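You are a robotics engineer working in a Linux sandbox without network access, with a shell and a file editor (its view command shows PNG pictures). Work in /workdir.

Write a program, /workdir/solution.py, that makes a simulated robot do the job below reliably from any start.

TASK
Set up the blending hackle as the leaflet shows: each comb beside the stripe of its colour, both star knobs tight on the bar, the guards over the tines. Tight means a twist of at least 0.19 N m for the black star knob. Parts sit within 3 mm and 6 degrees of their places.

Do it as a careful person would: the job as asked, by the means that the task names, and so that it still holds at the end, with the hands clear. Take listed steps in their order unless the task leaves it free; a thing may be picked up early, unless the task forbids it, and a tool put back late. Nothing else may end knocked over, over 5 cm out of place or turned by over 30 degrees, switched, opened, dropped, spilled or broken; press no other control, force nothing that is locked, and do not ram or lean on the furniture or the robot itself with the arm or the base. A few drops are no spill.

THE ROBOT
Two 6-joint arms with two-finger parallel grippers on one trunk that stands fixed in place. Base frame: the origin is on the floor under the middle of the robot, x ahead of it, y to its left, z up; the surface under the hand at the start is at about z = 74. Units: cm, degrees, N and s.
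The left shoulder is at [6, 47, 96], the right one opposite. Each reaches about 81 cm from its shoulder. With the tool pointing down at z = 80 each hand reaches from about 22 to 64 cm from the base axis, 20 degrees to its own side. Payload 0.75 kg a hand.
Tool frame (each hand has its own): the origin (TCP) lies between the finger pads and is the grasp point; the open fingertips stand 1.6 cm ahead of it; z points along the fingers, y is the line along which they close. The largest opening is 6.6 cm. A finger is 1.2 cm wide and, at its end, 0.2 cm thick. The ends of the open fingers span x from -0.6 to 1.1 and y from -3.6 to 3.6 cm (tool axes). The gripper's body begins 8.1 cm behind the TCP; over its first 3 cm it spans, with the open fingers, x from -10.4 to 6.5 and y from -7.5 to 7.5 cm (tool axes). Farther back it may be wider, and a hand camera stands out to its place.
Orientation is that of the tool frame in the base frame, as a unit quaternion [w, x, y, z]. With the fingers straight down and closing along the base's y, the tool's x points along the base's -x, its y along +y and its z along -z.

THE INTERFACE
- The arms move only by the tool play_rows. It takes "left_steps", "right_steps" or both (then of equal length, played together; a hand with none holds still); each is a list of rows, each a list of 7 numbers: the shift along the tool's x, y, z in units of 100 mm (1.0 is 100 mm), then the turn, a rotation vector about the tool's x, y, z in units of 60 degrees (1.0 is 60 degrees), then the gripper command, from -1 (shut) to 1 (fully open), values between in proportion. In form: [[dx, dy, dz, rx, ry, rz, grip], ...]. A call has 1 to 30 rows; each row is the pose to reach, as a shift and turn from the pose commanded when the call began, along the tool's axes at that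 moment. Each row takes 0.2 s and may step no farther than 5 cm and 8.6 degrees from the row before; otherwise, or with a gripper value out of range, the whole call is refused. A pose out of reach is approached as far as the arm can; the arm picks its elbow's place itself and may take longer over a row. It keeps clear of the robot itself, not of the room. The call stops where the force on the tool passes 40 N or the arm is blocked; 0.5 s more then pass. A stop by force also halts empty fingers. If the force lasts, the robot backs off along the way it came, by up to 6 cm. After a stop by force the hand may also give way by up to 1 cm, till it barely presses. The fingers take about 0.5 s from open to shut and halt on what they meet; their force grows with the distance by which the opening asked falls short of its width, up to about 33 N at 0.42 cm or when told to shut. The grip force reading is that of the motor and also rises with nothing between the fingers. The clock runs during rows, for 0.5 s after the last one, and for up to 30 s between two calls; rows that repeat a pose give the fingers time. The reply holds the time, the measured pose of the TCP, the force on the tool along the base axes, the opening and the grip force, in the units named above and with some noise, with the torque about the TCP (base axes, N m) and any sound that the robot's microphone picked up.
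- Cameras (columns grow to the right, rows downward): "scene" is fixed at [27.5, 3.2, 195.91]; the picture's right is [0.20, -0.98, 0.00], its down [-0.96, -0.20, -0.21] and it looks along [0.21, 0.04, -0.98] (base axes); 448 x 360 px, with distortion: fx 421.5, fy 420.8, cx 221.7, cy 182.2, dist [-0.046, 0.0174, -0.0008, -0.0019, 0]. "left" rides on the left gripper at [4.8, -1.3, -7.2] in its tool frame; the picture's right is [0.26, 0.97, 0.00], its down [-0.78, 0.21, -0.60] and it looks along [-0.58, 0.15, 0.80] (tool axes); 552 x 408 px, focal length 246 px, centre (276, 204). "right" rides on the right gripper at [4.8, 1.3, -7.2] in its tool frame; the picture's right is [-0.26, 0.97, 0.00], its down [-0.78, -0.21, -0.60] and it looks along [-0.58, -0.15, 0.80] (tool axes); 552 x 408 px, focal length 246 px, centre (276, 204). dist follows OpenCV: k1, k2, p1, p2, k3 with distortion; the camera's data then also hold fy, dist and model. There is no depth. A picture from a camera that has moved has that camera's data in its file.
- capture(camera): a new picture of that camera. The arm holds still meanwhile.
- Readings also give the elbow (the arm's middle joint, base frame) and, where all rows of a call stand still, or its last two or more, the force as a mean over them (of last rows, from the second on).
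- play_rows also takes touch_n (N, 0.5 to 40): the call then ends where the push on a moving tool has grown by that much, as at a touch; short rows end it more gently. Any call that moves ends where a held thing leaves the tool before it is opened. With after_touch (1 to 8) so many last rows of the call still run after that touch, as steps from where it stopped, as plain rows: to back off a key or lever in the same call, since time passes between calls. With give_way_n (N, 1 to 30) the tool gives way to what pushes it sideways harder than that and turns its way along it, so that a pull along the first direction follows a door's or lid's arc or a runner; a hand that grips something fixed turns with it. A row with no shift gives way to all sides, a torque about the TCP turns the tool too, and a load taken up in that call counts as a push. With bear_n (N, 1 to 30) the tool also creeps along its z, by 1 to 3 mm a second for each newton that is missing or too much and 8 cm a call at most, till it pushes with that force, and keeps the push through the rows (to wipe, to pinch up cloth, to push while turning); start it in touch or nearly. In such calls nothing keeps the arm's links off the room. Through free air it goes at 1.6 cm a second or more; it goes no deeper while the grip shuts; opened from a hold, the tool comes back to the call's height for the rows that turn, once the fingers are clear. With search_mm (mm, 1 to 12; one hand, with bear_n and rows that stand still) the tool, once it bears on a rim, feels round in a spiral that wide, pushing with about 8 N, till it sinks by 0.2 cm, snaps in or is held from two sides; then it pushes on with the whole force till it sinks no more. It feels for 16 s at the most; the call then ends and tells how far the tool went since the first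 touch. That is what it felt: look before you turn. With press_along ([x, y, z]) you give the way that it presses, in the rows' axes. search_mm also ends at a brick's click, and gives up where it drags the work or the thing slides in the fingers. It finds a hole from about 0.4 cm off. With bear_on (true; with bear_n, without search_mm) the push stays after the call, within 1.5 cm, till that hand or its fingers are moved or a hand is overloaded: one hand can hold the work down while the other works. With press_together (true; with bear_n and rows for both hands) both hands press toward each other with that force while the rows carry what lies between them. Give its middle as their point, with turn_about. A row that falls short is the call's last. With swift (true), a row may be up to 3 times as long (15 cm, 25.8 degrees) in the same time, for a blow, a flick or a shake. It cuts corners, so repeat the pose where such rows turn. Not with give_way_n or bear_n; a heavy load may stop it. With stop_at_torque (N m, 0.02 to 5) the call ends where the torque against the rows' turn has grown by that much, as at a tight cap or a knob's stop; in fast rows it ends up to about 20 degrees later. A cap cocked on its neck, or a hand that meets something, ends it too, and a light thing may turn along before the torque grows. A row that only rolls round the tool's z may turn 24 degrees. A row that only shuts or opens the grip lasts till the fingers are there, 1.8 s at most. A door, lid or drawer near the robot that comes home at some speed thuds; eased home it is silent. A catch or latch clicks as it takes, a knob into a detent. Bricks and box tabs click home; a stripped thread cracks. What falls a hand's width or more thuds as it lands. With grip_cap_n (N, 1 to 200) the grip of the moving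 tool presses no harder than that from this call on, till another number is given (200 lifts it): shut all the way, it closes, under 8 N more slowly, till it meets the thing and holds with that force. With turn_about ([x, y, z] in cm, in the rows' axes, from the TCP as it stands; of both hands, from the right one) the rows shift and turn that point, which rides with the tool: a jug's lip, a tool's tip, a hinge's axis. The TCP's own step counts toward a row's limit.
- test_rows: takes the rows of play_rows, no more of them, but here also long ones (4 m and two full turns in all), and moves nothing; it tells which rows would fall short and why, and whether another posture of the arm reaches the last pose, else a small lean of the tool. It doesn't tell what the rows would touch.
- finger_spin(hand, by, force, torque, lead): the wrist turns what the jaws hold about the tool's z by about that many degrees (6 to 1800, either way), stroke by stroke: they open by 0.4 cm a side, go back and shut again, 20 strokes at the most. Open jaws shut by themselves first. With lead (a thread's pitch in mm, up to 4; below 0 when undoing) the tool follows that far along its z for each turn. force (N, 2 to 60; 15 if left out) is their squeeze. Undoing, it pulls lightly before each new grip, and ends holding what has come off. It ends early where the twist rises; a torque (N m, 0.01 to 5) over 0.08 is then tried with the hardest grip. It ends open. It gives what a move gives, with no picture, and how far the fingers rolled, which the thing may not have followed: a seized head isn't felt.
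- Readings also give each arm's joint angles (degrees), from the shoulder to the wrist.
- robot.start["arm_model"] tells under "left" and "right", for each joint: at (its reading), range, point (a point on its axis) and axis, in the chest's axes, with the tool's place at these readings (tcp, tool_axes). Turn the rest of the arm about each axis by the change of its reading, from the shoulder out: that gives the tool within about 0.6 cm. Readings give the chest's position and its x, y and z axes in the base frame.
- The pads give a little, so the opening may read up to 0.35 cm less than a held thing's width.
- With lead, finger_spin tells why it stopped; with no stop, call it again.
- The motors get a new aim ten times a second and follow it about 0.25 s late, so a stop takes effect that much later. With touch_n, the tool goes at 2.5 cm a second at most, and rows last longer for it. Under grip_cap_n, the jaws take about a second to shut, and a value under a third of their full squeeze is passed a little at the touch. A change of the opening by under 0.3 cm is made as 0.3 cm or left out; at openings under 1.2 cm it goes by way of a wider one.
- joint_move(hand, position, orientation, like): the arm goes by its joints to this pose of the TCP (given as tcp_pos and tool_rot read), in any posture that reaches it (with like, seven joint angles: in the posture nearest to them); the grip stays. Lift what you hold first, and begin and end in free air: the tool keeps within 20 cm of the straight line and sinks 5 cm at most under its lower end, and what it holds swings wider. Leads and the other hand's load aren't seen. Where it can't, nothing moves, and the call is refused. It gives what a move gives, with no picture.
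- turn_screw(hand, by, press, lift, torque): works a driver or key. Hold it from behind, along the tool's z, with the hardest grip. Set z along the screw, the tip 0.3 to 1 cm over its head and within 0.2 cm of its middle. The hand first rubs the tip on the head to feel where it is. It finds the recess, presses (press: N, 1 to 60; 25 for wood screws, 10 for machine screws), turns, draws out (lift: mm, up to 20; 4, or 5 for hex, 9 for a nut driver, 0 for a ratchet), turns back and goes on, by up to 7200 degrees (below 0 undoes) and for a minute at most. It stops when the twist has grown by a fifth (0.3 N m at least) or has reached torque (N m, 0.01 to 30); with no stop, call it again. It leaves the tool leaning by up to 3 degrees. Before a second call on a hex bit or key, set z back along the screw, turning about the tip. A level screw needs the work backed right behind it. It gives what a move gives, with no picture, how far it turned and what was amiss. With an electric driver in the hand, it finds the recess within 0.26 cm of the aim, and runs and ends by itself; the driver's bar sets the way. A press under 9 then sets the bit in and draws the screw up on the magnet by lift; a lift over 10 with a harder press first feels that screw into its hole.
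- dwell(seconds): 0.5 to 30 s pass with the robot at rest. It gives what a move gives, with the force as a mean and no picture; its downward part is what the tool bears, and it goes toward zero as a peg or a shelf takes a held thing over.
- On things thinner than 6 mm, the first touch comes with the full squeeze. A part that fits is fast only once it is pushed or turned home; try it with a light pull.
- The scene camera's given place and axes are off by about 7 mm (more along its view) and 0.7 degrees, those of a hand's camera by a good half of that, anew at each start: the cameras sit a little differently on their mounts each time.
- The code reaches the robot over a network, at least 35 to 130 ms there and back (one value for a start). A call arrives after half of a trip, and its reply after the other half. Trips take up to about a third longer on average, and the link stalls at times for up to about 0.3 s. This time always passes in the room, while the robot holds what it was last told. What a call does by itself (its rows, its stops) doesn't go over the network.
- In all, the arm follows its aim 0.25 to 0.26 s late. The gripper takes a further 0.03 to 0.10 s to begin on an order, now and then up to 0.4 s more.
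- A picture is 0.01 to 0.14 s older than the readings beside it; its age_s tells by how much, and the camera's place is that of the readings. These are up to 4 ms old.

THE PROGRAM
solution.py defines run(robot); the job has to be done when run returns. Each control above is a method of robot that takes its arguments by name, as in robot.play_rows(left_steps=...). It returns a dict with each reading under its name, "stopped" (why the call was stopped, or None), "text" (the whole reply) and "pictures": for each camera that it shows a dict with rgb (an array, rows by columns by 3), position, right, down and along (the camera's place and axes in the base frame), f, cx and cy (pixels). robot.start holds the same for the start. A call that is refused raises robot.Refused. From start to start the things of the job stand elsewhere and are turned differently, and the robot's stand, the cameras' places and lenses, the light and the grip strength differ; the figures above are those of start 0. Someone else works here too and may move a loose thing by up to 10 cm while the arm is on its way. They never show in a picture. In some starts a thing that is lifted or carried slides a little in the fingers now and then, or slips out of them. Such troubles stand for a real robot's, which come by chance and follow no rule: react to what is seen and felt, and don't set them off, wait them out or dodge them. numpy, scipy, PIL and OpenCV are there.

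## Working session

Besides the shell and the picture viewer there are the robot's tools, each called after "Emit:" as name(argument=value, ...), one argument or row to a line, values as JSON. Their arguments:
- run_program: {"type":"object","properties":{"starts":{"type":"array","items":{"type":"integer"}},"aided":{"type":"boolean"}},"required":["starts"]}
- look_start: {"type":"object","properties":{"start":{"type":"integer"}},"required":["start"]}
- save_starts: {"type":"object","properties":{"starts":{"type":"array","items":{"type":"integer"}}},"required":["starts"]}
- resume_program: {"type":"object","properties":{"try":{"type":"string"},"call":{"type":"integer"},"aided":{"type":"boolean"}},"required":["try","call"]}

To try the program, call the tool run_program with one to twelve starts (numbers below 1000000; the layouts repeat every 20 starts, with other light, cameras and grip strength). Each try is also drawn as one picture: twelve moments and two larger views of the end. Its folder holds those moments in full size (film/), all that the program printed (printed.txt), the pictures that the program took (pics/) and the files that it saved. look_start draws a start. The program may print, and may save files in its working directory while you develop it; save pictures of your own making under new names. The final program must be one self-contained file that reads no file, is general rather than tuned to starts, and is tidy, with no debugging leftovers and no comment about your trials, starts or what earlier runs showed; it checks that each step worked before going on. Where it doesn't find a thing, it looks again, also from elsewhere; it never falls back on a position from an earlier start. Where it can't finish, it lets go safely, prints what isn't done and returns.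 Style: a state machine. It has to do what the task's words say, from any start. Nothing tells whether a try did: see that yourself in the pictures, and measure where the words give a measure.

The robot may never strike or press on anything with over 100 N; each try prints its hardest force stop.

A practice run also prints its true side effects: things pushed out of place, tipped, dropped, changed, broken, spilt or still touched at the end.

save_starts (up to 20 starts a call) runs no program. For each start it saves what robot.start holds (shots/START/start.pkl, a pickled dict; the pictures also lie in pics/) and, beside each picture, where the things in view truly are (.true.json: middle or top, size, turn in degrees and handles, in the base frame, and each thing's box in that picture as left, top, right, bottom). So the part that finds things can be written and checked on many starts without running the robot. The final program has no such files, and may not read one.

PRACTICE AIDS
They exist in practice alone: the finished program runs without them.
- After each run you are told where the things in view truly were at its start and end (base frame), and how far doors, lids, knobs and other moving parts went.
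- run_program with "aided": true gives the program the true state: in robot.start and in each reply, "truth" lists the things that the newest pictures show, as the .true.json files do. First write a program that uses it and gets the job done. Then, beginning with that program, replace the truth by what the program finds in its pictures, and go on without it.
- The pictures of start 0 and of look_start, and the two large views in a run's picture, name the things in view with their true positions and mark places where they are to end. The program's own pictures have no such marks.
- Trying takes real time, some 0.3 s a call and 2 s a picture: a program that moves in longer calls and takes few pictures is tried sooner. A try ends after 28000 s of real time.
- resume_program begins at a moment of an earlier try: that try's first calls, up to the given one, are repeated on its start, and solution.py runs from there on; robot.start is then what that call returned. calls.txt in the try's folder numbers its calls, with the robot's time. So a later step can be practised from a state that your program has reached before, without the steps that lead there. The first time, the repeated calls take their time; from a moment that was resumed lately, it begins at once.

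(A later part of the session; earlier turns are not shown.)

View /workdir/tmp/a.png

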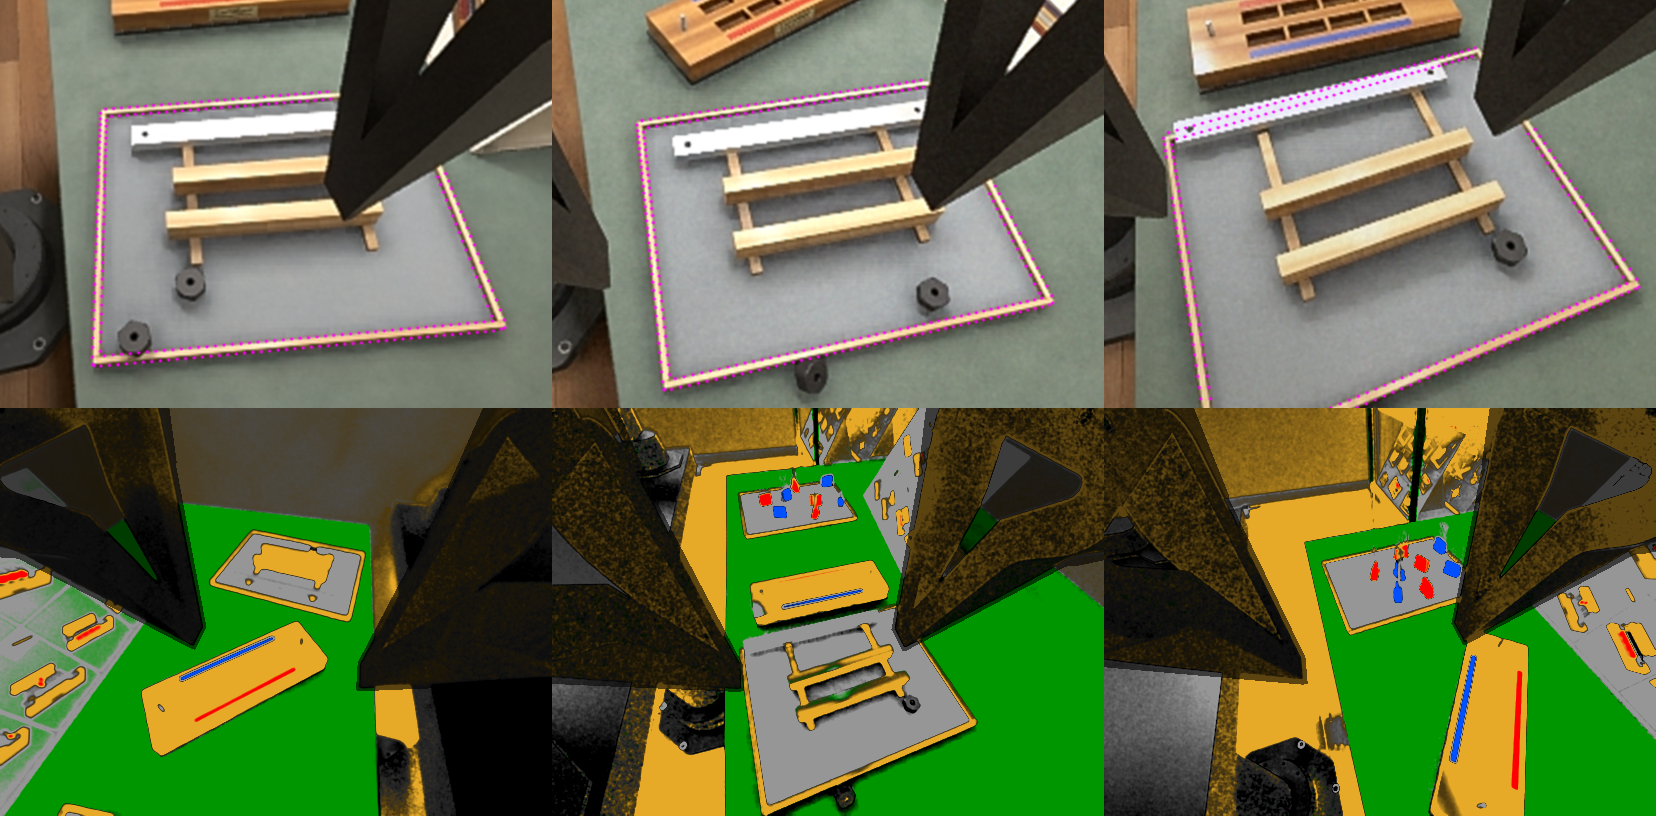

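```bash
cd /workdir; cat build.sh; wc -l src/* dev/*; cat src/10_geometry.py src/20_vision.py
```

```text
#!/bin/bash
# build.sh final | dev | <experiment file> [upto]
cd /workdir
case "$1" in
 final) cat src/[0-9]*.py > solution.py;;
 dev) cat src/[0-9]*.py dev/hooks.py > solution.py;;
 *) cat src/[0-8]*.py "$1" dev/hooks.py > solution.py;;
esac
python -m py_compile solution.py
  117 src/10_geometry.py
  254 src/20_vision.py
  308 src/30_arm.py
   54 src/40_parts.py
   48 dev/base0.py
  107 dev/blockfit.py
   10 dev/data.py
   45 dev/errfit.py
   28 dev/ex1.py
   29 dev/ex2.py
   24 dev/ex3.py
   39 dev/ex4.py
   13 dev/ex5.py
   14 dev/ex6.py
   23 dev/fingerfit.py
   46 dev/hooks.py
   27 dev/kin0.py
   15 dev/mont.py
  110 dev/tools.py
 1311 total
import itertools

import cv2
import numpy as np
from scipy.spatial import ConvexHull
from scipy.spatial.transform import Rotation

# ------------------------------------------------------------------ geometry (cm, degrees)


def shift(x=0.0, y=0.0, z=0.0):
    pose = np.eye(4)
    pose[:3, 3] = x, y, z
    return pose


def turn(x=0.0, y=0.0, z=0.0):
    pose = np.eye(4)
    pose[:3, :3] = cv2.Rodrigues(np.radians([x, y, z]))[0]
    return pose


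def frame(axes, origin):
    pose = np.eye(4)
    left, _, right = np.linalg.svd(axes)
    pose[:3, :3], pose[:3, 3] = left @ right, origin
    return pose


def inverse(pose):
    result = np.eye(4)
    result[:3, :3] = pose[:3, :3].T
    result[:3, 3] = -pose[:3, :3].T @ pose[:3, 3]
    return result


def apply(pose, points):
    return np.asarray(points, float) @ pose[:3, :3].T + pose[:3, 3]


def moved(pose, step):
    """The pose after a shift and a turn (six numbers) in its own axes."""
    return pose @ shift(*step[:3]) @ turn(*step[3:])


def difference(start, end):
    """The step that moves start to end."""
    between = inverse(start) @ end
    return np.r_[between[:3, 3], Rotation.from_matrix(between[:3, :3]).as_rotvec(degrees=True)]


def flat(x, y, z, yaw):
    return shift(x, y, z) @ turn(z=yaw)


def yaw_of(pose):
    return np.degrees(np.arctan2(pose[1, 0], pose[0, 0]))


def tilt_of(pose):
    return np.degrees(np.arccos(np.clip(pose[2, 2], -1, 1)))


def wrap(angle, period=360.0):
    return (angle + period / 2) % period - period / 2


def unit(vectors):
    return vectors / np.maximum(np.linalg.norm(vectors, axis=-1, keepdims=True), 1e-9)


def apart(a, b):
    """The level distance between two poses."""
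    return np.linalg.norm(a[:2, 3] - b[:2, 3])


class Convex:
    """A convex body: its corners, its planes and its edges with their two faces."""

    def __init__(self, corners):
        self.corners = np.array(corners, float)
        hull = ConvexHull(self.corners)
        self.planes = np.unique(hull.equations.round(6), axis=0)
        edges = []
        for i, neighbours in enumerate(hull.neighbors):
            for j in neighbours:
                a, b = hull.equations[i, :3], hull.equations[j, :3]
                if j > i and a @ b < 0.9999:
                    ends = np.intersect1d(hull.simplices[i], hull.simplices[j])
                    edges.append([*self.corners[ends], a, b])
        self.edges = np.array(edges)

    def pierce(self, eye, points):
        """Where the rays from the eye (0) through the points (1) enter and leave."""
        rate = (points - eye) @ self.planes[:, :3].T
        rate[np.abs(rate) < 1e-9] = 1e-9
        at = -(self.planes[:, :3] @ eye + self.planes[:, 3]) / rate
        return np.where(rate < 0, at, -np.inf).max(1), np.where(rate > 0, at, np.inf).min(1)

    def distance(self, points):
        """About how far the points lie outside (below zero: inside)."""
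        return (points @ self.planes[:, :3].T + self.planes[:, 3]).max(1)


def box(length, width, bottom, top, x=0.0, y=0.0):
    return Convex(list(itertools.product((x - length / 2, x + length / 2),
                                         (y - width / 2, y + width / 2), (bottom, top))))


def ring(radius, z, count, phase=0.0, x=0.0, y=0.0):
    angle = np.radians(phase + np.arange(count) * 360 / count)
    return np.c_[x + radius * np.cos(angle), y + radius * np.sin(angle), np.full(count, z)]


def prism(radius, bottom, top, count, x=0.0, y=0.0):
    return Convex(np.r_[ring(radius, bottom, count, 0, x, y), ring(radius, top, count, 0, x, y)])


# ------------------------------------------------------------------ pictures and edge fitting

GREY = np.array([0.3, 0.5, 0.2])


class View:
    """A picture without distortion, its camera's pose and the bodies that may hide things in it."""

    def __init__(self, picture, pose, gains=1.0):
        self.f, self.centre = picture["f"], np.array([picture["cx"], picture["cy"]])
        rgb = np.ascontiguousarray(picture["rgb"])
        if picture.get("dist") is not None:
            lens, ideal = (np.array([[self.f, 0, self.centre[0]], [0, fy, self.centre[1]], [0, 0, 1]])
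                           for fy in (picture.get("fy", self.f), self.f))
            rgb = cv2.undistort(rgb, lens, np.array(picture["dist"], float), None, ideal)
        self.rgb = (rgb * gains).astype(np.float32)
        self.size = np.array(rgb.shape[1::-1])
        self.pose = pose
        self.screens = []
        self.shades = {}

    @property
    def eye(self):
        return self.pose[:3, 3]

    def move_to(self, pose):
        change = pose @ inverse(self.pose)
        self.pose, self.screens = pose, [(change @ place, bodies) for place, bodies in self.screens]

    def project(self, points):
        local = apply(inverse(self.pose), points)
        depth = local[..., 2:]
        return np.where(depth > 0.3, self.f * local[..., :2] / np.maximum(depth, 0.3) + self.centre, -1e4)

    def rays(self, pixels):
        pixels = (np.asarray(pixels, float) - self.centre) / self.f
        return np.concatenate([pixels, np.ones_like(pixels[..., :1])], -1) @ self.pose[:3, :3].T

    def on_level(self, pixels, z):
        rays = self.rays(pixels)
        return self.eye + rays * (z - self.eye[2]) / np.minimum(rays[..., 2:], -1e-3)

    def inside(self, pixels, border=3):
        return ((pixels >= border) & (pixels <= self.size - 1 - border)).all(-1)

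    def sample(self, image, pixels):
        maps = pixels.astype(np.float32).reshape(len(pixels), -1, 2)
        values = cv2.remap(image, maps, None, cv2.INTER_LINEAR, borderMode=cv2.BORDER_REPLICATE)
        return values.reshape(pixels.shape[:-1] + image.shape[2:])

    def shows(self, points, screens=()):
        """Which points lie in the picture with no known body before them."""
        shown = self.inside(self.project(points))
        for pose, bodies in [*self.screens, *screens]:
            back = inverse(pose)
            eye, local = apply(back, self.eye), apply(back, points)
            for body in bodies:
                enter, leave = body.pierce(eye, local)
                shown &= ~((enter < leave) & (enter < 0.995) & (leave > 0))
        return shown

    def cover(self, screens):
        """A mask of the pixels that these bodies cover."""
        mask = np.zeros(self.rgb.shape[:2], np.uint8)
        for pose, bodies in screens:
            for body in bodies:
                pixels = self.project(apply(pose, body.corners))
                pixels = pixels[pixels[:, 0] > -1e4]
                if len(pixels) > 2:
                    hull = cv2.convexHull((pixels * 4).round().astype(np.int32))
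                    cv2.fillConvexPoly(mask, hull, 1, shift=2)
        return mask > 0

    def shade(self, name):
        """A map from -1 to 1 of how well each pixel has the named colour."""
        if not self.shades:
            logs = np.log(cv2.GaussianBlur(self.rgb, (0, 0), 0.7) + 8)
            warm, green = logs[..., 0] - logs[..., 2], logs[..., 1] - (logs[..., 0] + logs[..., 2]) / 2
            light = np.exp(logs @ GREY.astype(np.float32))
            red = ramp(green, -0.13, -0.27) * ramp(warm, 0.25, 0.45)
            plain = ramp(np.abs(warm), 0.26, 0.14)
            table = plain * ramp(green, 0.035, 0.065)
            self.shades = {"red": red, "blue": ramp(warm, -0.15, -0.4), "wood": ramp(warm, 0.2, 0.38) * (1 - red),
                           "table": table, "grey": plain - table, "black": ramp(light, 105, 75) * plain,
                           "light": ramp(light, 40, 280), "free": ~self.cover(self.screens)}
        return 2 * self.shades[name].astype(np.float32) - 1


def ramp(values, none, full):
    return np.clip((values - none) / (full - none), 0, 1)


class Plan:
    """A level grid over the table on which pictures are laid out and shapes are looked for."""

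    def __init__(self, low, high, cell):
        self.cell = cell
        self.grid = np.stack(np.meshgrid(*(np.arange(a, b, cell) for a, b in zip(low, high)), indexing="ij"), -1)

    def layer(self, views, shade, *levels):
        """How well the upright column over each cell has the shade; 0 where no view shows it."""
        total, count = 0.0, 0.0
        for view in views:
            values = []
            for z in levels:
                pixels = view.project(np.dstack([self.grid, np.full(self.grid.shape[:2], z)]))
                known = view.inside(pixels, 1) & (view.sample(view.shade("free"), pixels) > 0)
                values.append(np.where(known, view.sample(view.shade(shade), pixels), np.nan))
            values = np.fmin.reduce(values)
            total, count = total + np.nan_to_num(values), count + np.isfinite(values)
        return (total / np.maximum(count, 1)).astype(np.float32)

    def search(self, layers, yaws, count=1, gap=2.5):
        """The best places (score, x, y, yaw) of a shape: for each layer, rectangles (x, y, length, width, weight)."""
        reach = max(np.hypot(abs(x) + length / 2, abs(y) + width / 2)
                    for _, shape in layers for x, y, length, width, _ in shape)
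        steps = np.arange(-int(reach / self.cell) - 1, int(reach / self.cell) + 2) * self.cell
        spots = np.stack(np.meshgrid(steps, steps, indexing="ij"), -1)
        scores = []
        for yaw in yaws:
            u, v = np.moveaxis(spots @ turn(z=yaw)[:2, :2], -1, 0)
            kernels = [sum(weight * ramp(length / 2 - np.abs(u - x), -self.cell / 2, self.cell / 2)
                           * ramp(width / 2 - np.abs(v - y), -self.cell / 2, self.cell / 2)
                           for x, y, length, width, weight in shape) for _, shape in layers]
            scores.append(sum(cv2.filter2D(layer, -1, kernel, borderType=cv2.BORDER_CONSTANT)
                              for (layer, _), kernel in zip(layers, kernels)) / np.abs(kernels).sum())
        best, which, found = np.max(scores, 0), np.argmax(scores, 0), []
        for _ in range(count):
            cell = np.unravel_index(best.argmax(), best.shape)
            found.append((best[cell], *self.grid[cell], yaws[which[cell]]))
            best[np.linalg.norm(self.grid - self.grid[cell], axis=2) < gap] = -1
        return found


def edge_rows(a, b, outward, colour, eye, signed=True, spacing=0.016):
    """Samples along an edge: point, tangent, outward way, colour weights, sign flag.

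    The weighted colour falls in the outward way, or, without a sign, just changes."""
    a, b = np.asarray(a, float), np.asarray(b, float)
    length = np.linalg.norm(b - a)
    count = int(np.clip(length / (spacing * np.linalg.norm((a + b) / 2 - eye)), 1, 60) + 0.5)
    margin = min(0.12 / length, 0.25)
    along = margin + (1 - 2 * margin) * (np.arange(count) + 0.5) / count
    rest = np.r_[(b - a) / length, outward, colour, signed]
    return np.c_[a + along[:, None] * (b - a), np.tile(rest, (count, 1))]


def rectangle_rows(x, y, z, length, width, colour, eye, sign=1.0):
    corners = np.array([[1, 1, 0], [-1, 1, 0], [-1, -1, 0], [1, -1, 0]]) * [length / 2, width / 2, 0]
    return np.vstack([edge_rows(a + [x, y, z], b + [x, y, z], sign * unit(a + b), colour, eye)
                      for a, b in zip(corners, np.roll(corners, -1, 0))])


def circle_rows(x, y, z, radius, colour, count=16, sign=1.0):
    outward = ring(1.0, 0.0, count)
    return np.c_[outward * radius + [x, y, z], np.cross([0, 0, 1], outward), sign * outward,
                 np.tile(colour, (count, 1)), np.ones(count)]


def outline_rows(bodies, eye, colour, signed=True, rounding=0.0, spacing=0.016):
    """Samples along the silhouette of a union of convex bodies with rounded edges."""
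    found = [np.zeros((0, 13))]
    for body in bodies:
        for a, b, first, second in body.edges:
            if (first @ (eye - a) > 0) == (second @ (eye - a) > 0):
                continue
            outward = unit(np.cross(b - a, a - eye))
            outward *= np.sign(outward @ (first + second))
            rows = edge_rows(a, b, outward, colour, eye, signed, spacing)
            for other in bodies:
                if other is not body:
                    enter, leave = other.pierce(eye, rows[:, :3] + 0.03 * outward)
                    rows = rows[enter > leave]
            rows[:, :3] += rounding * outward
            found.append(rows)
    return np.vstack(found)


def crease_rows(bodies, eye, colour, signed=False):
    """Samples along the visible edges between two visible faces; the upper face is the inner side."""
    found = [np.zeros((0, 13))]
    for body in bodies:
        for a, b, first, second in body.edges:
            if min(first @ unit(eye - a), second @ unit(eye - a)) < 0.12:
                continue
            outward = (second - first) * (1 if first[2] > second[2] else -1)
            rows = edge_rows(a, b, unit(outward), colour, eye, signed)
            for other in bodies:
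                if other is not body:
                    enter, leave = other.pierce(eye, rows[:, :3] + 0.02 * (first + second))
                    rows = rows[(enter > leave) | (enter > 1)]
            found.append(rows)
    return np.vstack(found)


def match_edges(view, pose, rows, reach, contrast):
    """For each sample: its pixel, its normal in the picture, how far along that the edge lies, and if one does."""
    points = apply(pose, rows[:, :3])
    pixels = view.project(points)
    tangent = unit(view.project(points + 0.01 * rows[:, 3:6] @ pose[:3, :3].T) - pixels)
    normal = tangent[:, ::-1] * [-1, 1]
    outward = view.project(points + 0.01 * rows[:, 6:9] @ pose[:3, :3].T) - pixels
    normal *= np.where((outward * normal).sum(1) < 0, -1, 1)[:, None]
    steps = np.arange(-reach - 1.0, reach + 1.01, 0.5)
    line = pixels[:, None] + steps[:, None] * normal[:, None]
    colours = sum(view.sample(view.rgb, line + side * tangent[:, None]) for side in (-1, 0, 1)) / 3
    profile = (colours * rows[:, None, 9:12]).sum(2)
    slope = profile[:, :-2] - profile[:, 2:]
    slope = np.where(rows[:, 12:] > 0, slope, np.abs(slope))
    middle, steps = slope[:, 1:-1], steps[2:-2]
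    peaks = (middle >= slope[:, :-2]) & (middle > slope[:, 2:]) & (middle > contrast)
    score = peaks * np.sqrt(np.abs(middle)) * np.exp(-0.5 * (steps / (0.7 * reach + 0.5)) ** 2)
    best, each = score.argmax(1), np.arange(len(rows))
    before, peak, after = (slope[each, best + k] for k in range(3))
    offset = steps[best] + 0.25 * (before - after) / np.minimum(before - 2 * peak + after, -1e-6)
    return pixels, normal, offset, peaks[each, best]


class Fit:
    """A fitted pose, the share and number of the expected edge samples that agree with it, and its covariance."""

    def __init__(self, pose, share, count, covariance):
        self.pose, self.share, self.count, self.covariance = pose, share, count, covariance


def fit_pose(views, model, pose, sigma, reaches=(6, 4, 3, 2, 1.5), screens=(), prior=None, contrast=5.0):
    """Moves the pose till the model's edges lie on those of the views.

    model(eye) gives the edge samples; sigma tells how far the pose may stray from the prior, in its own axes."""
    prior = pose if prior is None else prior
    stiffness = 1 / np.asarray(sigma, float) ** 2
    for reach in reaches:
        slopes, offsets, expected = [np.zeros((0, 6))], [np.zeros(0)], 0
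        for view in views:
            rows = model(apply(inverse(pose), view.eye))
            rows = rows[view.shows(apply(pose, rows[:, :3]), screens)]
            if len(rows) == 0:
                continue
            pixels, normal, offset, found = match_edges(view, pose, rows, reach, contrast)
            change = [view.project(apply(moved(pose, 1e-3 * step), rows[:, :3])) - pixels for step in np.eye(6)]
            slopes.append(np.einsum("knd,nd->nk", 1e3 * np.array(change), normal)[found])
            offsets.append(offset[found])
            expected += len(rows)
        slopes, offsets = np.vstack(slopes), np.concatenate(offsets)
        step, strayed = np.zeros(6), difference(prior, pose)
        for scale in np.geomspace(reach, max(reach / 5, 0.35), 5):
            weight = 2 / (1 + ((offsets - slopes @ step) / scale) ** 2) ** 2 / max(scale, 1.0) ** 2
            information = slopes.T @ (slopes * weight[:, None]) + np.diag(stiffness)
            step = np.linalg.solve(information, slopes.T @ (weight * offsets) - stiffness * strayed)
        pose = moved(pose, step)
    count = int((np.abs(offsets - slopes @ step) < 0.8).sum())
    return Fit(pose, count / max(expected, 1), count, np.linalg.inv(information))
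```

```bash
cd /workdir; cat src/30_arm.py
```

```text
# ------------------------------------------------------------------ the arms

SHOULDER = np.array([6.0, 47.0, 96.0])
UPPER_ARM, ELBOW_SET, FOREARM, HAND = 30.0, 5.955, 30.0, 19.97
JOINT_LOW = np.array([-170, -45, 27, -115, 14, -168])
JOINT_HIGH = np.array([170, 66, 150, 115, 122, 168])
OPEN = 6.6
TABLE = 74.0
DOWN = np.diag([-1.0, 1.0, -1.0, 1.0])
TIPS = shift(0.47, 0.0, 1.6)
CAMERAS = {
    "left": frame([[0.2563, -0.7758, -0.5765], [0.9666, 0.2055, 0.1531], [0, -0.5965, 0.8026]], [4.858, -1.2, -7.138]),
    "right": frame([[-0.2562, -0.7756, -0.5769], [0.9666, -0.2054, -0.1531], [0, -0.5969, 0.8024]],
                   [4.865, 1.263, -7.223]),
}
# How far the terms of an arm's error model may stray: base, flange, joint zeros, waves of the big joints, links.
ERROR_SIGMA = np.r_[[0.3] * 6, [0.15] * 3, [0.3] * 3, 1, 1, 1, 2.5, 1.5, 2.5, [0.45] * 6, 0.3, 0.3]


def hand_pose(point, heading, lean=0.0):
    """The tool with its fingertips at the point, its camera facing the heading and its fingers leaning that way."""
    return shift(*point) @ turn(z=heading) @ turn(y=-lean) @ DOWN @ inverse(TIPS)


def forward(shoulder, angles, stretch=(0.0, 0.0)):
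    waist, lift, elbow, roll, pitch, spin = angles
    return (shift(*shoulder) @ turn(z=waist) @ turn(y=lift) @ shift(ELBOW_SET, 0, UPPER_ARM + stretch[0])
            @ turn(y=elbow) @ shift(z=FOREARM + stretch[1]) @ turn(z=roll) @ turn(y=pitch) @ turn(z=spin)
            @ shift(z=HAND))


def backward(shoulder, pose):
    """The joint angles for a tool pose; for one out of reach, those of the straight arm."""
    wrist = pose[:3, 3] - HAND * pose[:3, 2] - shoulder
    upper, span = np.hypot(UPPER_ARM, ELBOW_SET), np.linalg.norm(wrist)
    bend = np.arctan2(ELBOW_SET, UPPER_ARM)
    cosines = (upper ** 2 + span ** 2 - FOREARM ** 2) / (2 * upper * span), \
        (span ** 2 - upper ** 2 - FOREARM ** 2) / (2 * upper * FOREARM)
    inner, outer = np.arccos(np.clip(cosines, -1, 1))
    waist, lift, elbow = np.degrees([np.arctan2(wrist[1], wrist[0]),
                                     np.arctan2(np.hypot(*wrist[:2]), wrist[2]) - inner - bend, outer + bend])
    rest = (turn(z=waist) @ turn(y=lift + elbow))[:3, :3].T @ pose[:3, :3]
    hand = np.arctan2(rest[1, 2], rest[0, 2]), np.arccos(np.clip(rest[2, 2], -1, 1)), np.arctan2(rest[2, 1], -rest[2, 0])
    return np.r_[waist, lift, elbow, np.degrees(hand)]


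def in_range(angles):
    return bool(((angles > JOINT_LOW) & (angles < JOINT_HIGH)).all())


def finger_rows(width):
    """Samples along the dark outline of the two open fingertips."""
    rows = []
    for side in (1, -1):
        front, rear = np.array([[0.964, side * (width / 2 + 0.031), 1.672], [-0.016, side * (width / 2 - 0.019), 1.555]])
        for a, b, outward in ((front, front + [0.609, side * 1.275, -3], [1, 0, 0.6]), (front, rear, [0, -side, 0.5]),
                              (rear, rear + [-1.053, side * 0.285, -3], [-0.3, -side, 0])):
            rows.append(edge_rows(a, b, outward, -GREY, CAMERAS["left"][:3, 3], spacing=0.013))
    return np.vstack(rows)


def finger_body(side, levels):
    return Convex([[x, side * y, z] for z, xs, ys in levels for x in xs for y in ys])


FINGERS = {side: [finger_body(side, [(1.72, (-0.08, 1.02), (-0.05, 0.1)), (-4.2, (-2.15, 2.25), (0.45, 2.6))]),
                  finger_body(side, [(-4.05, (-2.1, 2.35), (0.4, 2.5)), (-4.7, (-2.3, 3.0), (0.4, 2.65)),
                                     (-6.2, (-2.8, 2.95), (0.4, 2.75))])] for side in (1, -1)}


def finger_screens(pose, width):
    return [(pose @ shift(y=side * width / 2), bodies) for side, bodies in FINGERS.items()]


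class Arm:
    """One arm. Its poses are those of the real fingers: the motor readings corrected by an error model."""

    def __init__(self, robot, name):
        self.robot, self.name = robot, name
        self.side = 1 if name == "left" else -1
        self.shoulder = SHOULDER * [1, self.side, 1]
        self.errors = np.zeros(len(ERROR_SIGMA))
        self.mount = CAMERAS[name]
        self.gains = np.ones(3)
        self.friction = np.ones(6)
        self.order = OPEN
        self.read(robot.start)
        self.resume()

    def read(self, reply):
        w, x, y, z = reply[self.name + "_tool_rot"]
        joints = np.delete(reply[self.name + "_joint angles"], 2) * [-self.side, 1, 1, -self.side, 1, -self.side]
        axes = Rotation.from_quat([x, y, z, w]).as_matrix() + forward(self.shoulder, joints)[:3, :3]
        self.angles = backward(self.shoulder, frame(axes, reply[self.name + "_tcp_pos"]))
        self.width = reply[self.name + "_grip_width"]
        self.reply = reply

    def pose_at(self, angles, errors=None):
        errors = self.errors if errors is None else errors
        wave = np.radians(2 * (angles[:3] - [-35 * self.side, 35, 70]))
        angles = angles + errors[12:18] + np.r_[errors[18:21] * np.sin(wave) + errors[21:24] * (np.cos(wave) - 1), 0, 0, 0]
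        base = moved(shift(*self.shoulder), errors[:6])
        return moved(base @ forward(np.zeros(3), angles, errors[24:26]), errors[6:12])

    @property
    def pose(self):
        return self.pose_at(self.angles)

    def solve(self, pose):
        """The joint angles that put the real fingers at this pose."""
        ideal = angles = backward(self.shoulder, pose)
        aim = pose
        for _ in range(3):
            aim = pose @ inverse(self.pose_at(angles)) @ forward(self.shoulder, angles)
            angles = backward(self.shoulder, aim)
        angles[5] = ideal[5] + wrap(angles[5] - ideal[5])
        return angles

    def reaches(self, pose):
        return in_range(self.solve(pose))

    def bearing(self, point):
        return np.degrees(np.arctan2(point[1] - self.shoulder[1], point[0] - self.shoulder[0]))

    def distance(self, point):
        return np.linalg.norm(point[:2] - self.shoulder[:2])

    def slack(self, angles):
        """How far each joint sags under its order, and how far friction lets it trail."""
        lift, fore = np.radians([angles[1], angles[1] + angles[2]])
        load = 5.4 * np.sin(lift + 0.17) + 2.9 * np.sin(fore)
        return (np.array([0, 0.2 + 0.14 * load, 0.35, 0, 0, 0]),
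                self.friction * [0.15, 0.2 + 0.1 * abs(load), 0.45, 0.17, 0.17, 0.17])

    def order_for(self, angles, way):
        sag, trail = self.slack(angles)
        return forward(self.shoulder, angles - sag + way * trail)

    def play(self, orders, **options):
        """Sends poses to the motors, 30 at a time. Tells whether all of them were played."""
        for first in range(0, len(orders), 30):
            part = orders[first:first + 30]
            grip = float(np.clip(2 * self.order / OPEN - 1, -1, 1))
            rows = [(difference(self.aim, order) / [10, 10, 10, 60, 60, 60]).tolist() + [grip] for order in part]
            self.read(self.robot.play_rows(**{self.name + "_steps": rows}, **options))
            self.aim = part[-1]
            if self.reply["stopped"]:
                self.resume()
                return False
        return True

    def resume(self):
        """Takes up from the readings after the robot has moved or stopped by itself."""
        self.way = np.zeros(6)
        self.aim = self.order_for(self.angles, self.way)

    def trace(self, path, free=True, **options):
        """Leads the joints along a path, each with the lead that its friction needs."""
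        orders, before, start_way = [], self.angles, self.way.copy()
        for angles in path:
            moving = np.abs(angles - before) > 0.04
            self.way = np.where(moving, np.sign(angles - before), self.way)
            before = np.where(moving, angles, before)
            orders.append(self.order_for(angles, self.way))
        rows, last = [], self.aim
        for order in orders:
            step = difference(last, order)
            count = int(max(np.linalg.norm(step[:3]) / 4.6, np.linalg.norm(step[3:]) / 8.2)) + 1
            rows += [moved(last, step * k / count) for k in range(1, count + 1)]
            last = order
        start = self.angles
        done = self.play(rows, **options)
        if done and free:
            turned_back = (self.way * start_way < 0) & (np.abs(path[-1] - start) < 12)
            short = self.way * (path[-1] - self.angles) / self.slack(self.angles)[1]
            self.friction *= 1 + 0.2 * turned_back * np.clip(short, -0.5, 0.5)
            self.aim = self.order_for(self.angles, self.way)
        return done

    def route(self, stations, speed, straight):
        """Joint angles for rows through the stations, at a speed in cm a row, slowing down at the end."""
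        dense, last = [self.angles], self.pose
        for station in stations:
            step = difference(last, station)
            count = int(max(np.linalg.norm(step[:3]) / 2, np.linalg.norm(step[3:]) / 6)) + 1
            if straight:
                dense += [self.solve(moved(last, step * k / count)) for k in range(1, count + 1)]
            else:
                dense += list(np.linspace(dense[-1], self.solve(station), count + 1)[1:])
            last = station
        dense = np.array(dense)
        if not all(in_range(angles) for angles in dense[-1:]):
            raise Trouble(f"the {self.name} hand can't reach there")
        poses = [forward(self.shoulder, angles) for angles in dense]
        steps = np.array([difference(a, b) for a, b in zip(poses, poses[1:])])
        lengths = np.maximum(np.linalg.norm(steps[:, :3], axis=1), np.linalg.norm(steps[:, 3:], axis=1) / 2.2)
        marks = np.r_[0, np.cumsum(np.maximum(lengths, 0.25 * np.abs(np.diff(dense, axis=0)).max(1)) + 1e-6)]
        stops, pace = [marks[-1]], min(speed, 0.12)
        while stops[-1] - pace > 0:
            stops.append(stops[-1] - pace)
            pace = min(speed, 2.5 * pace)
        return np.array([[np.interp(stop, marks, joint) for joint in dense.T] for stop in stops[::-1]])

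    def go(self, *stations, speed=3.5, straight=True, free=True, **options):
        return self.trace(self.route(stations, speed, straight), free, **options)

    def miss(self, pose, point=(0, 0, 0)):
        """How far a point that rides with the tool lies from where this pose would put it."""
        return np.linalg.norm(apply(pose, point) - apply(self.pose, point))

    def settle(self, pose, point=(0, 0, 0), within=0.05, speed=1.5):
        """Goes to the pose and corrects what friction left."""
        for _ in range(3):
            self.go(pose, speed=speed)
            if self.miss(pose, point) < within:
                break

    def grip(self, width, rows=2, **options):
        self.order = width
        self.play([self.aim] * rows, **options)

    def view(self, picture=None):
        picture = picture or self.robot.capture(camera=self.name)["pictures"][self.name]
        view = View(picture, self.pose @ self.mount, self.gains)
        view.arm, view.angles = self, self.angles
        view.screens = finger_screens(self.pose, self.width)
        return view

    def balance(self, view):
        """Sets the camera's gains so that the table has its usual colour."""
        pixels = view.project(np.dstack([Plan((33, -45), (62, 45), 0.5).grid, np.full((58, 180), TABLE)]))
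        colours = view.sample(cv2.blur(view.rgb, (5, 5)), pixels)[view.inside(pixels)] + 1
        logs = np.log(colours)
        warm, green = logs[:, 0] - logs[:, 2], logs[:, 1] - (logs[:, 0] + logs[:, 2]) / 2
        table = (np.abs(warm - 0.08) < 0.2) & (green > 0.06) & (colours[:, 1] > 60)
        if table.sum() > 200:
            change = np.array([132, 142, 127]) / np.median(colours[table], 0)
            self.gains, view.rgb, view.shades = self.gains * change, view.rgb * change.astype(np.float32), {}

    def find_fingers(self, picture):
        """Measures the camera's place on the gripper from the open fingers in its picture."""
        rows = finger_rows(self.width)
        fit = fit_pose([View(picture, CAMERAS[self.name])], lambda eye: rows, np.eye(4), [0.35] * 3 + [0.25] * 3,
                       (24, 24, 16, 10, 6, 4, 3, 2))
        self.mount = inverse(fit.pose) @ CAMERAS[self.name]
        return fit.share > 0.8


class Trouble(Exception):
    """A step did not work."""


class Calibration:
    """A Kalman filter over both arms' error models and the places of the things that lie flat on the table."""

    def __init__(self, arms):
        self.arms = arms
        self.values = np.zeros(2 * len(ERROR_SIGMA))
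        self.covariance = np.diag(np.tile(ERROR_SIGMA, 2) ** 2)
        self.marks = {}

    def add(self, name, pose):
        """Starts a landmark anew near this pose."""
        if name not in self.marks:
            self.marks[name] = len(self.values), pose[2, 3]
            self.values, self.covariance = np.pad(self.values, (0, 3)), np.pad(self.covariance, (0, 3))
        own = slice(self.marks[name][0], self.marks[name][0] + 3)
        self.values[own] = pose[0, 3], pose[1, 3], yaw_of(pose)
        self.covariance[own], self.covariance[:, own] = 0, 0
        self.covariance[own, own] = np.diag([10.0, 10.0, 20.0]) ** 2

    def place(self, name, values=None):
        first, height = self.marks[name]
        x, y, yaw = (self.values if values is None else values)[first:first + 3]
        return flat(x, y, height, yaw)

    def update(self, name, view, fit):
        """Takes in a sighting of a landmark, and puts the view's camera where the new model has it."""
        arm, size = view.arm, len(ERROR_SIGMA)
        seen = inverse(view.pose) @ fit.pose
        own = size * self.arms.index(arm) + np.arange(size)
        used = np.r_[own, self.marks[name][0] + np.arange(3)]
        noise = 4 * fit.covariance + np.diag([0.1, 0.1, 0.15, 0.8, 0.8, 0.3]) ** 2

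        def misfit(values):
            return difference(self.place(name, values), arm.pose_at(view.angles, values[own]) @ arm.mount @ seen)

        for fresh in (False, True):
            values = self.values
            for _ in range(2):
                slopes, now = np.zeros((6, len(values))), misfit(values)
                slopes[:, used] = np.array([misfit(values + 1e-3 * step) - now
                                            for step in np.eye(len(values))[used]]).T * 1e3
                surprise = now + slopes @ (self.values - values)
                weight = np.linalg.inv(slopes @ self.covariance @ slopes.T + noise)
                gain = self.covariance @ slopes.T @ weight
                values = self.values - gain @ surprise
            self.surprise = surprise @ weight @ surprise
            if self.surprise < 30:
                self.values, self.covariance = values, self.covariance - gain @ slopes @ self.covariance
                break
            if not fresh:
                self.add(name, flat(*fit.pose[:2, 3], self.marks[name][1], yaw_of(fit.pose)))
        for number, each in enumerate(self.arms):
            each.errors = self.values[size * number:size * (number + 1)].copy()
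        view.move_to(arm.pose_at(view.angles) @ arm.mount)
        return view.pose @ seen
```

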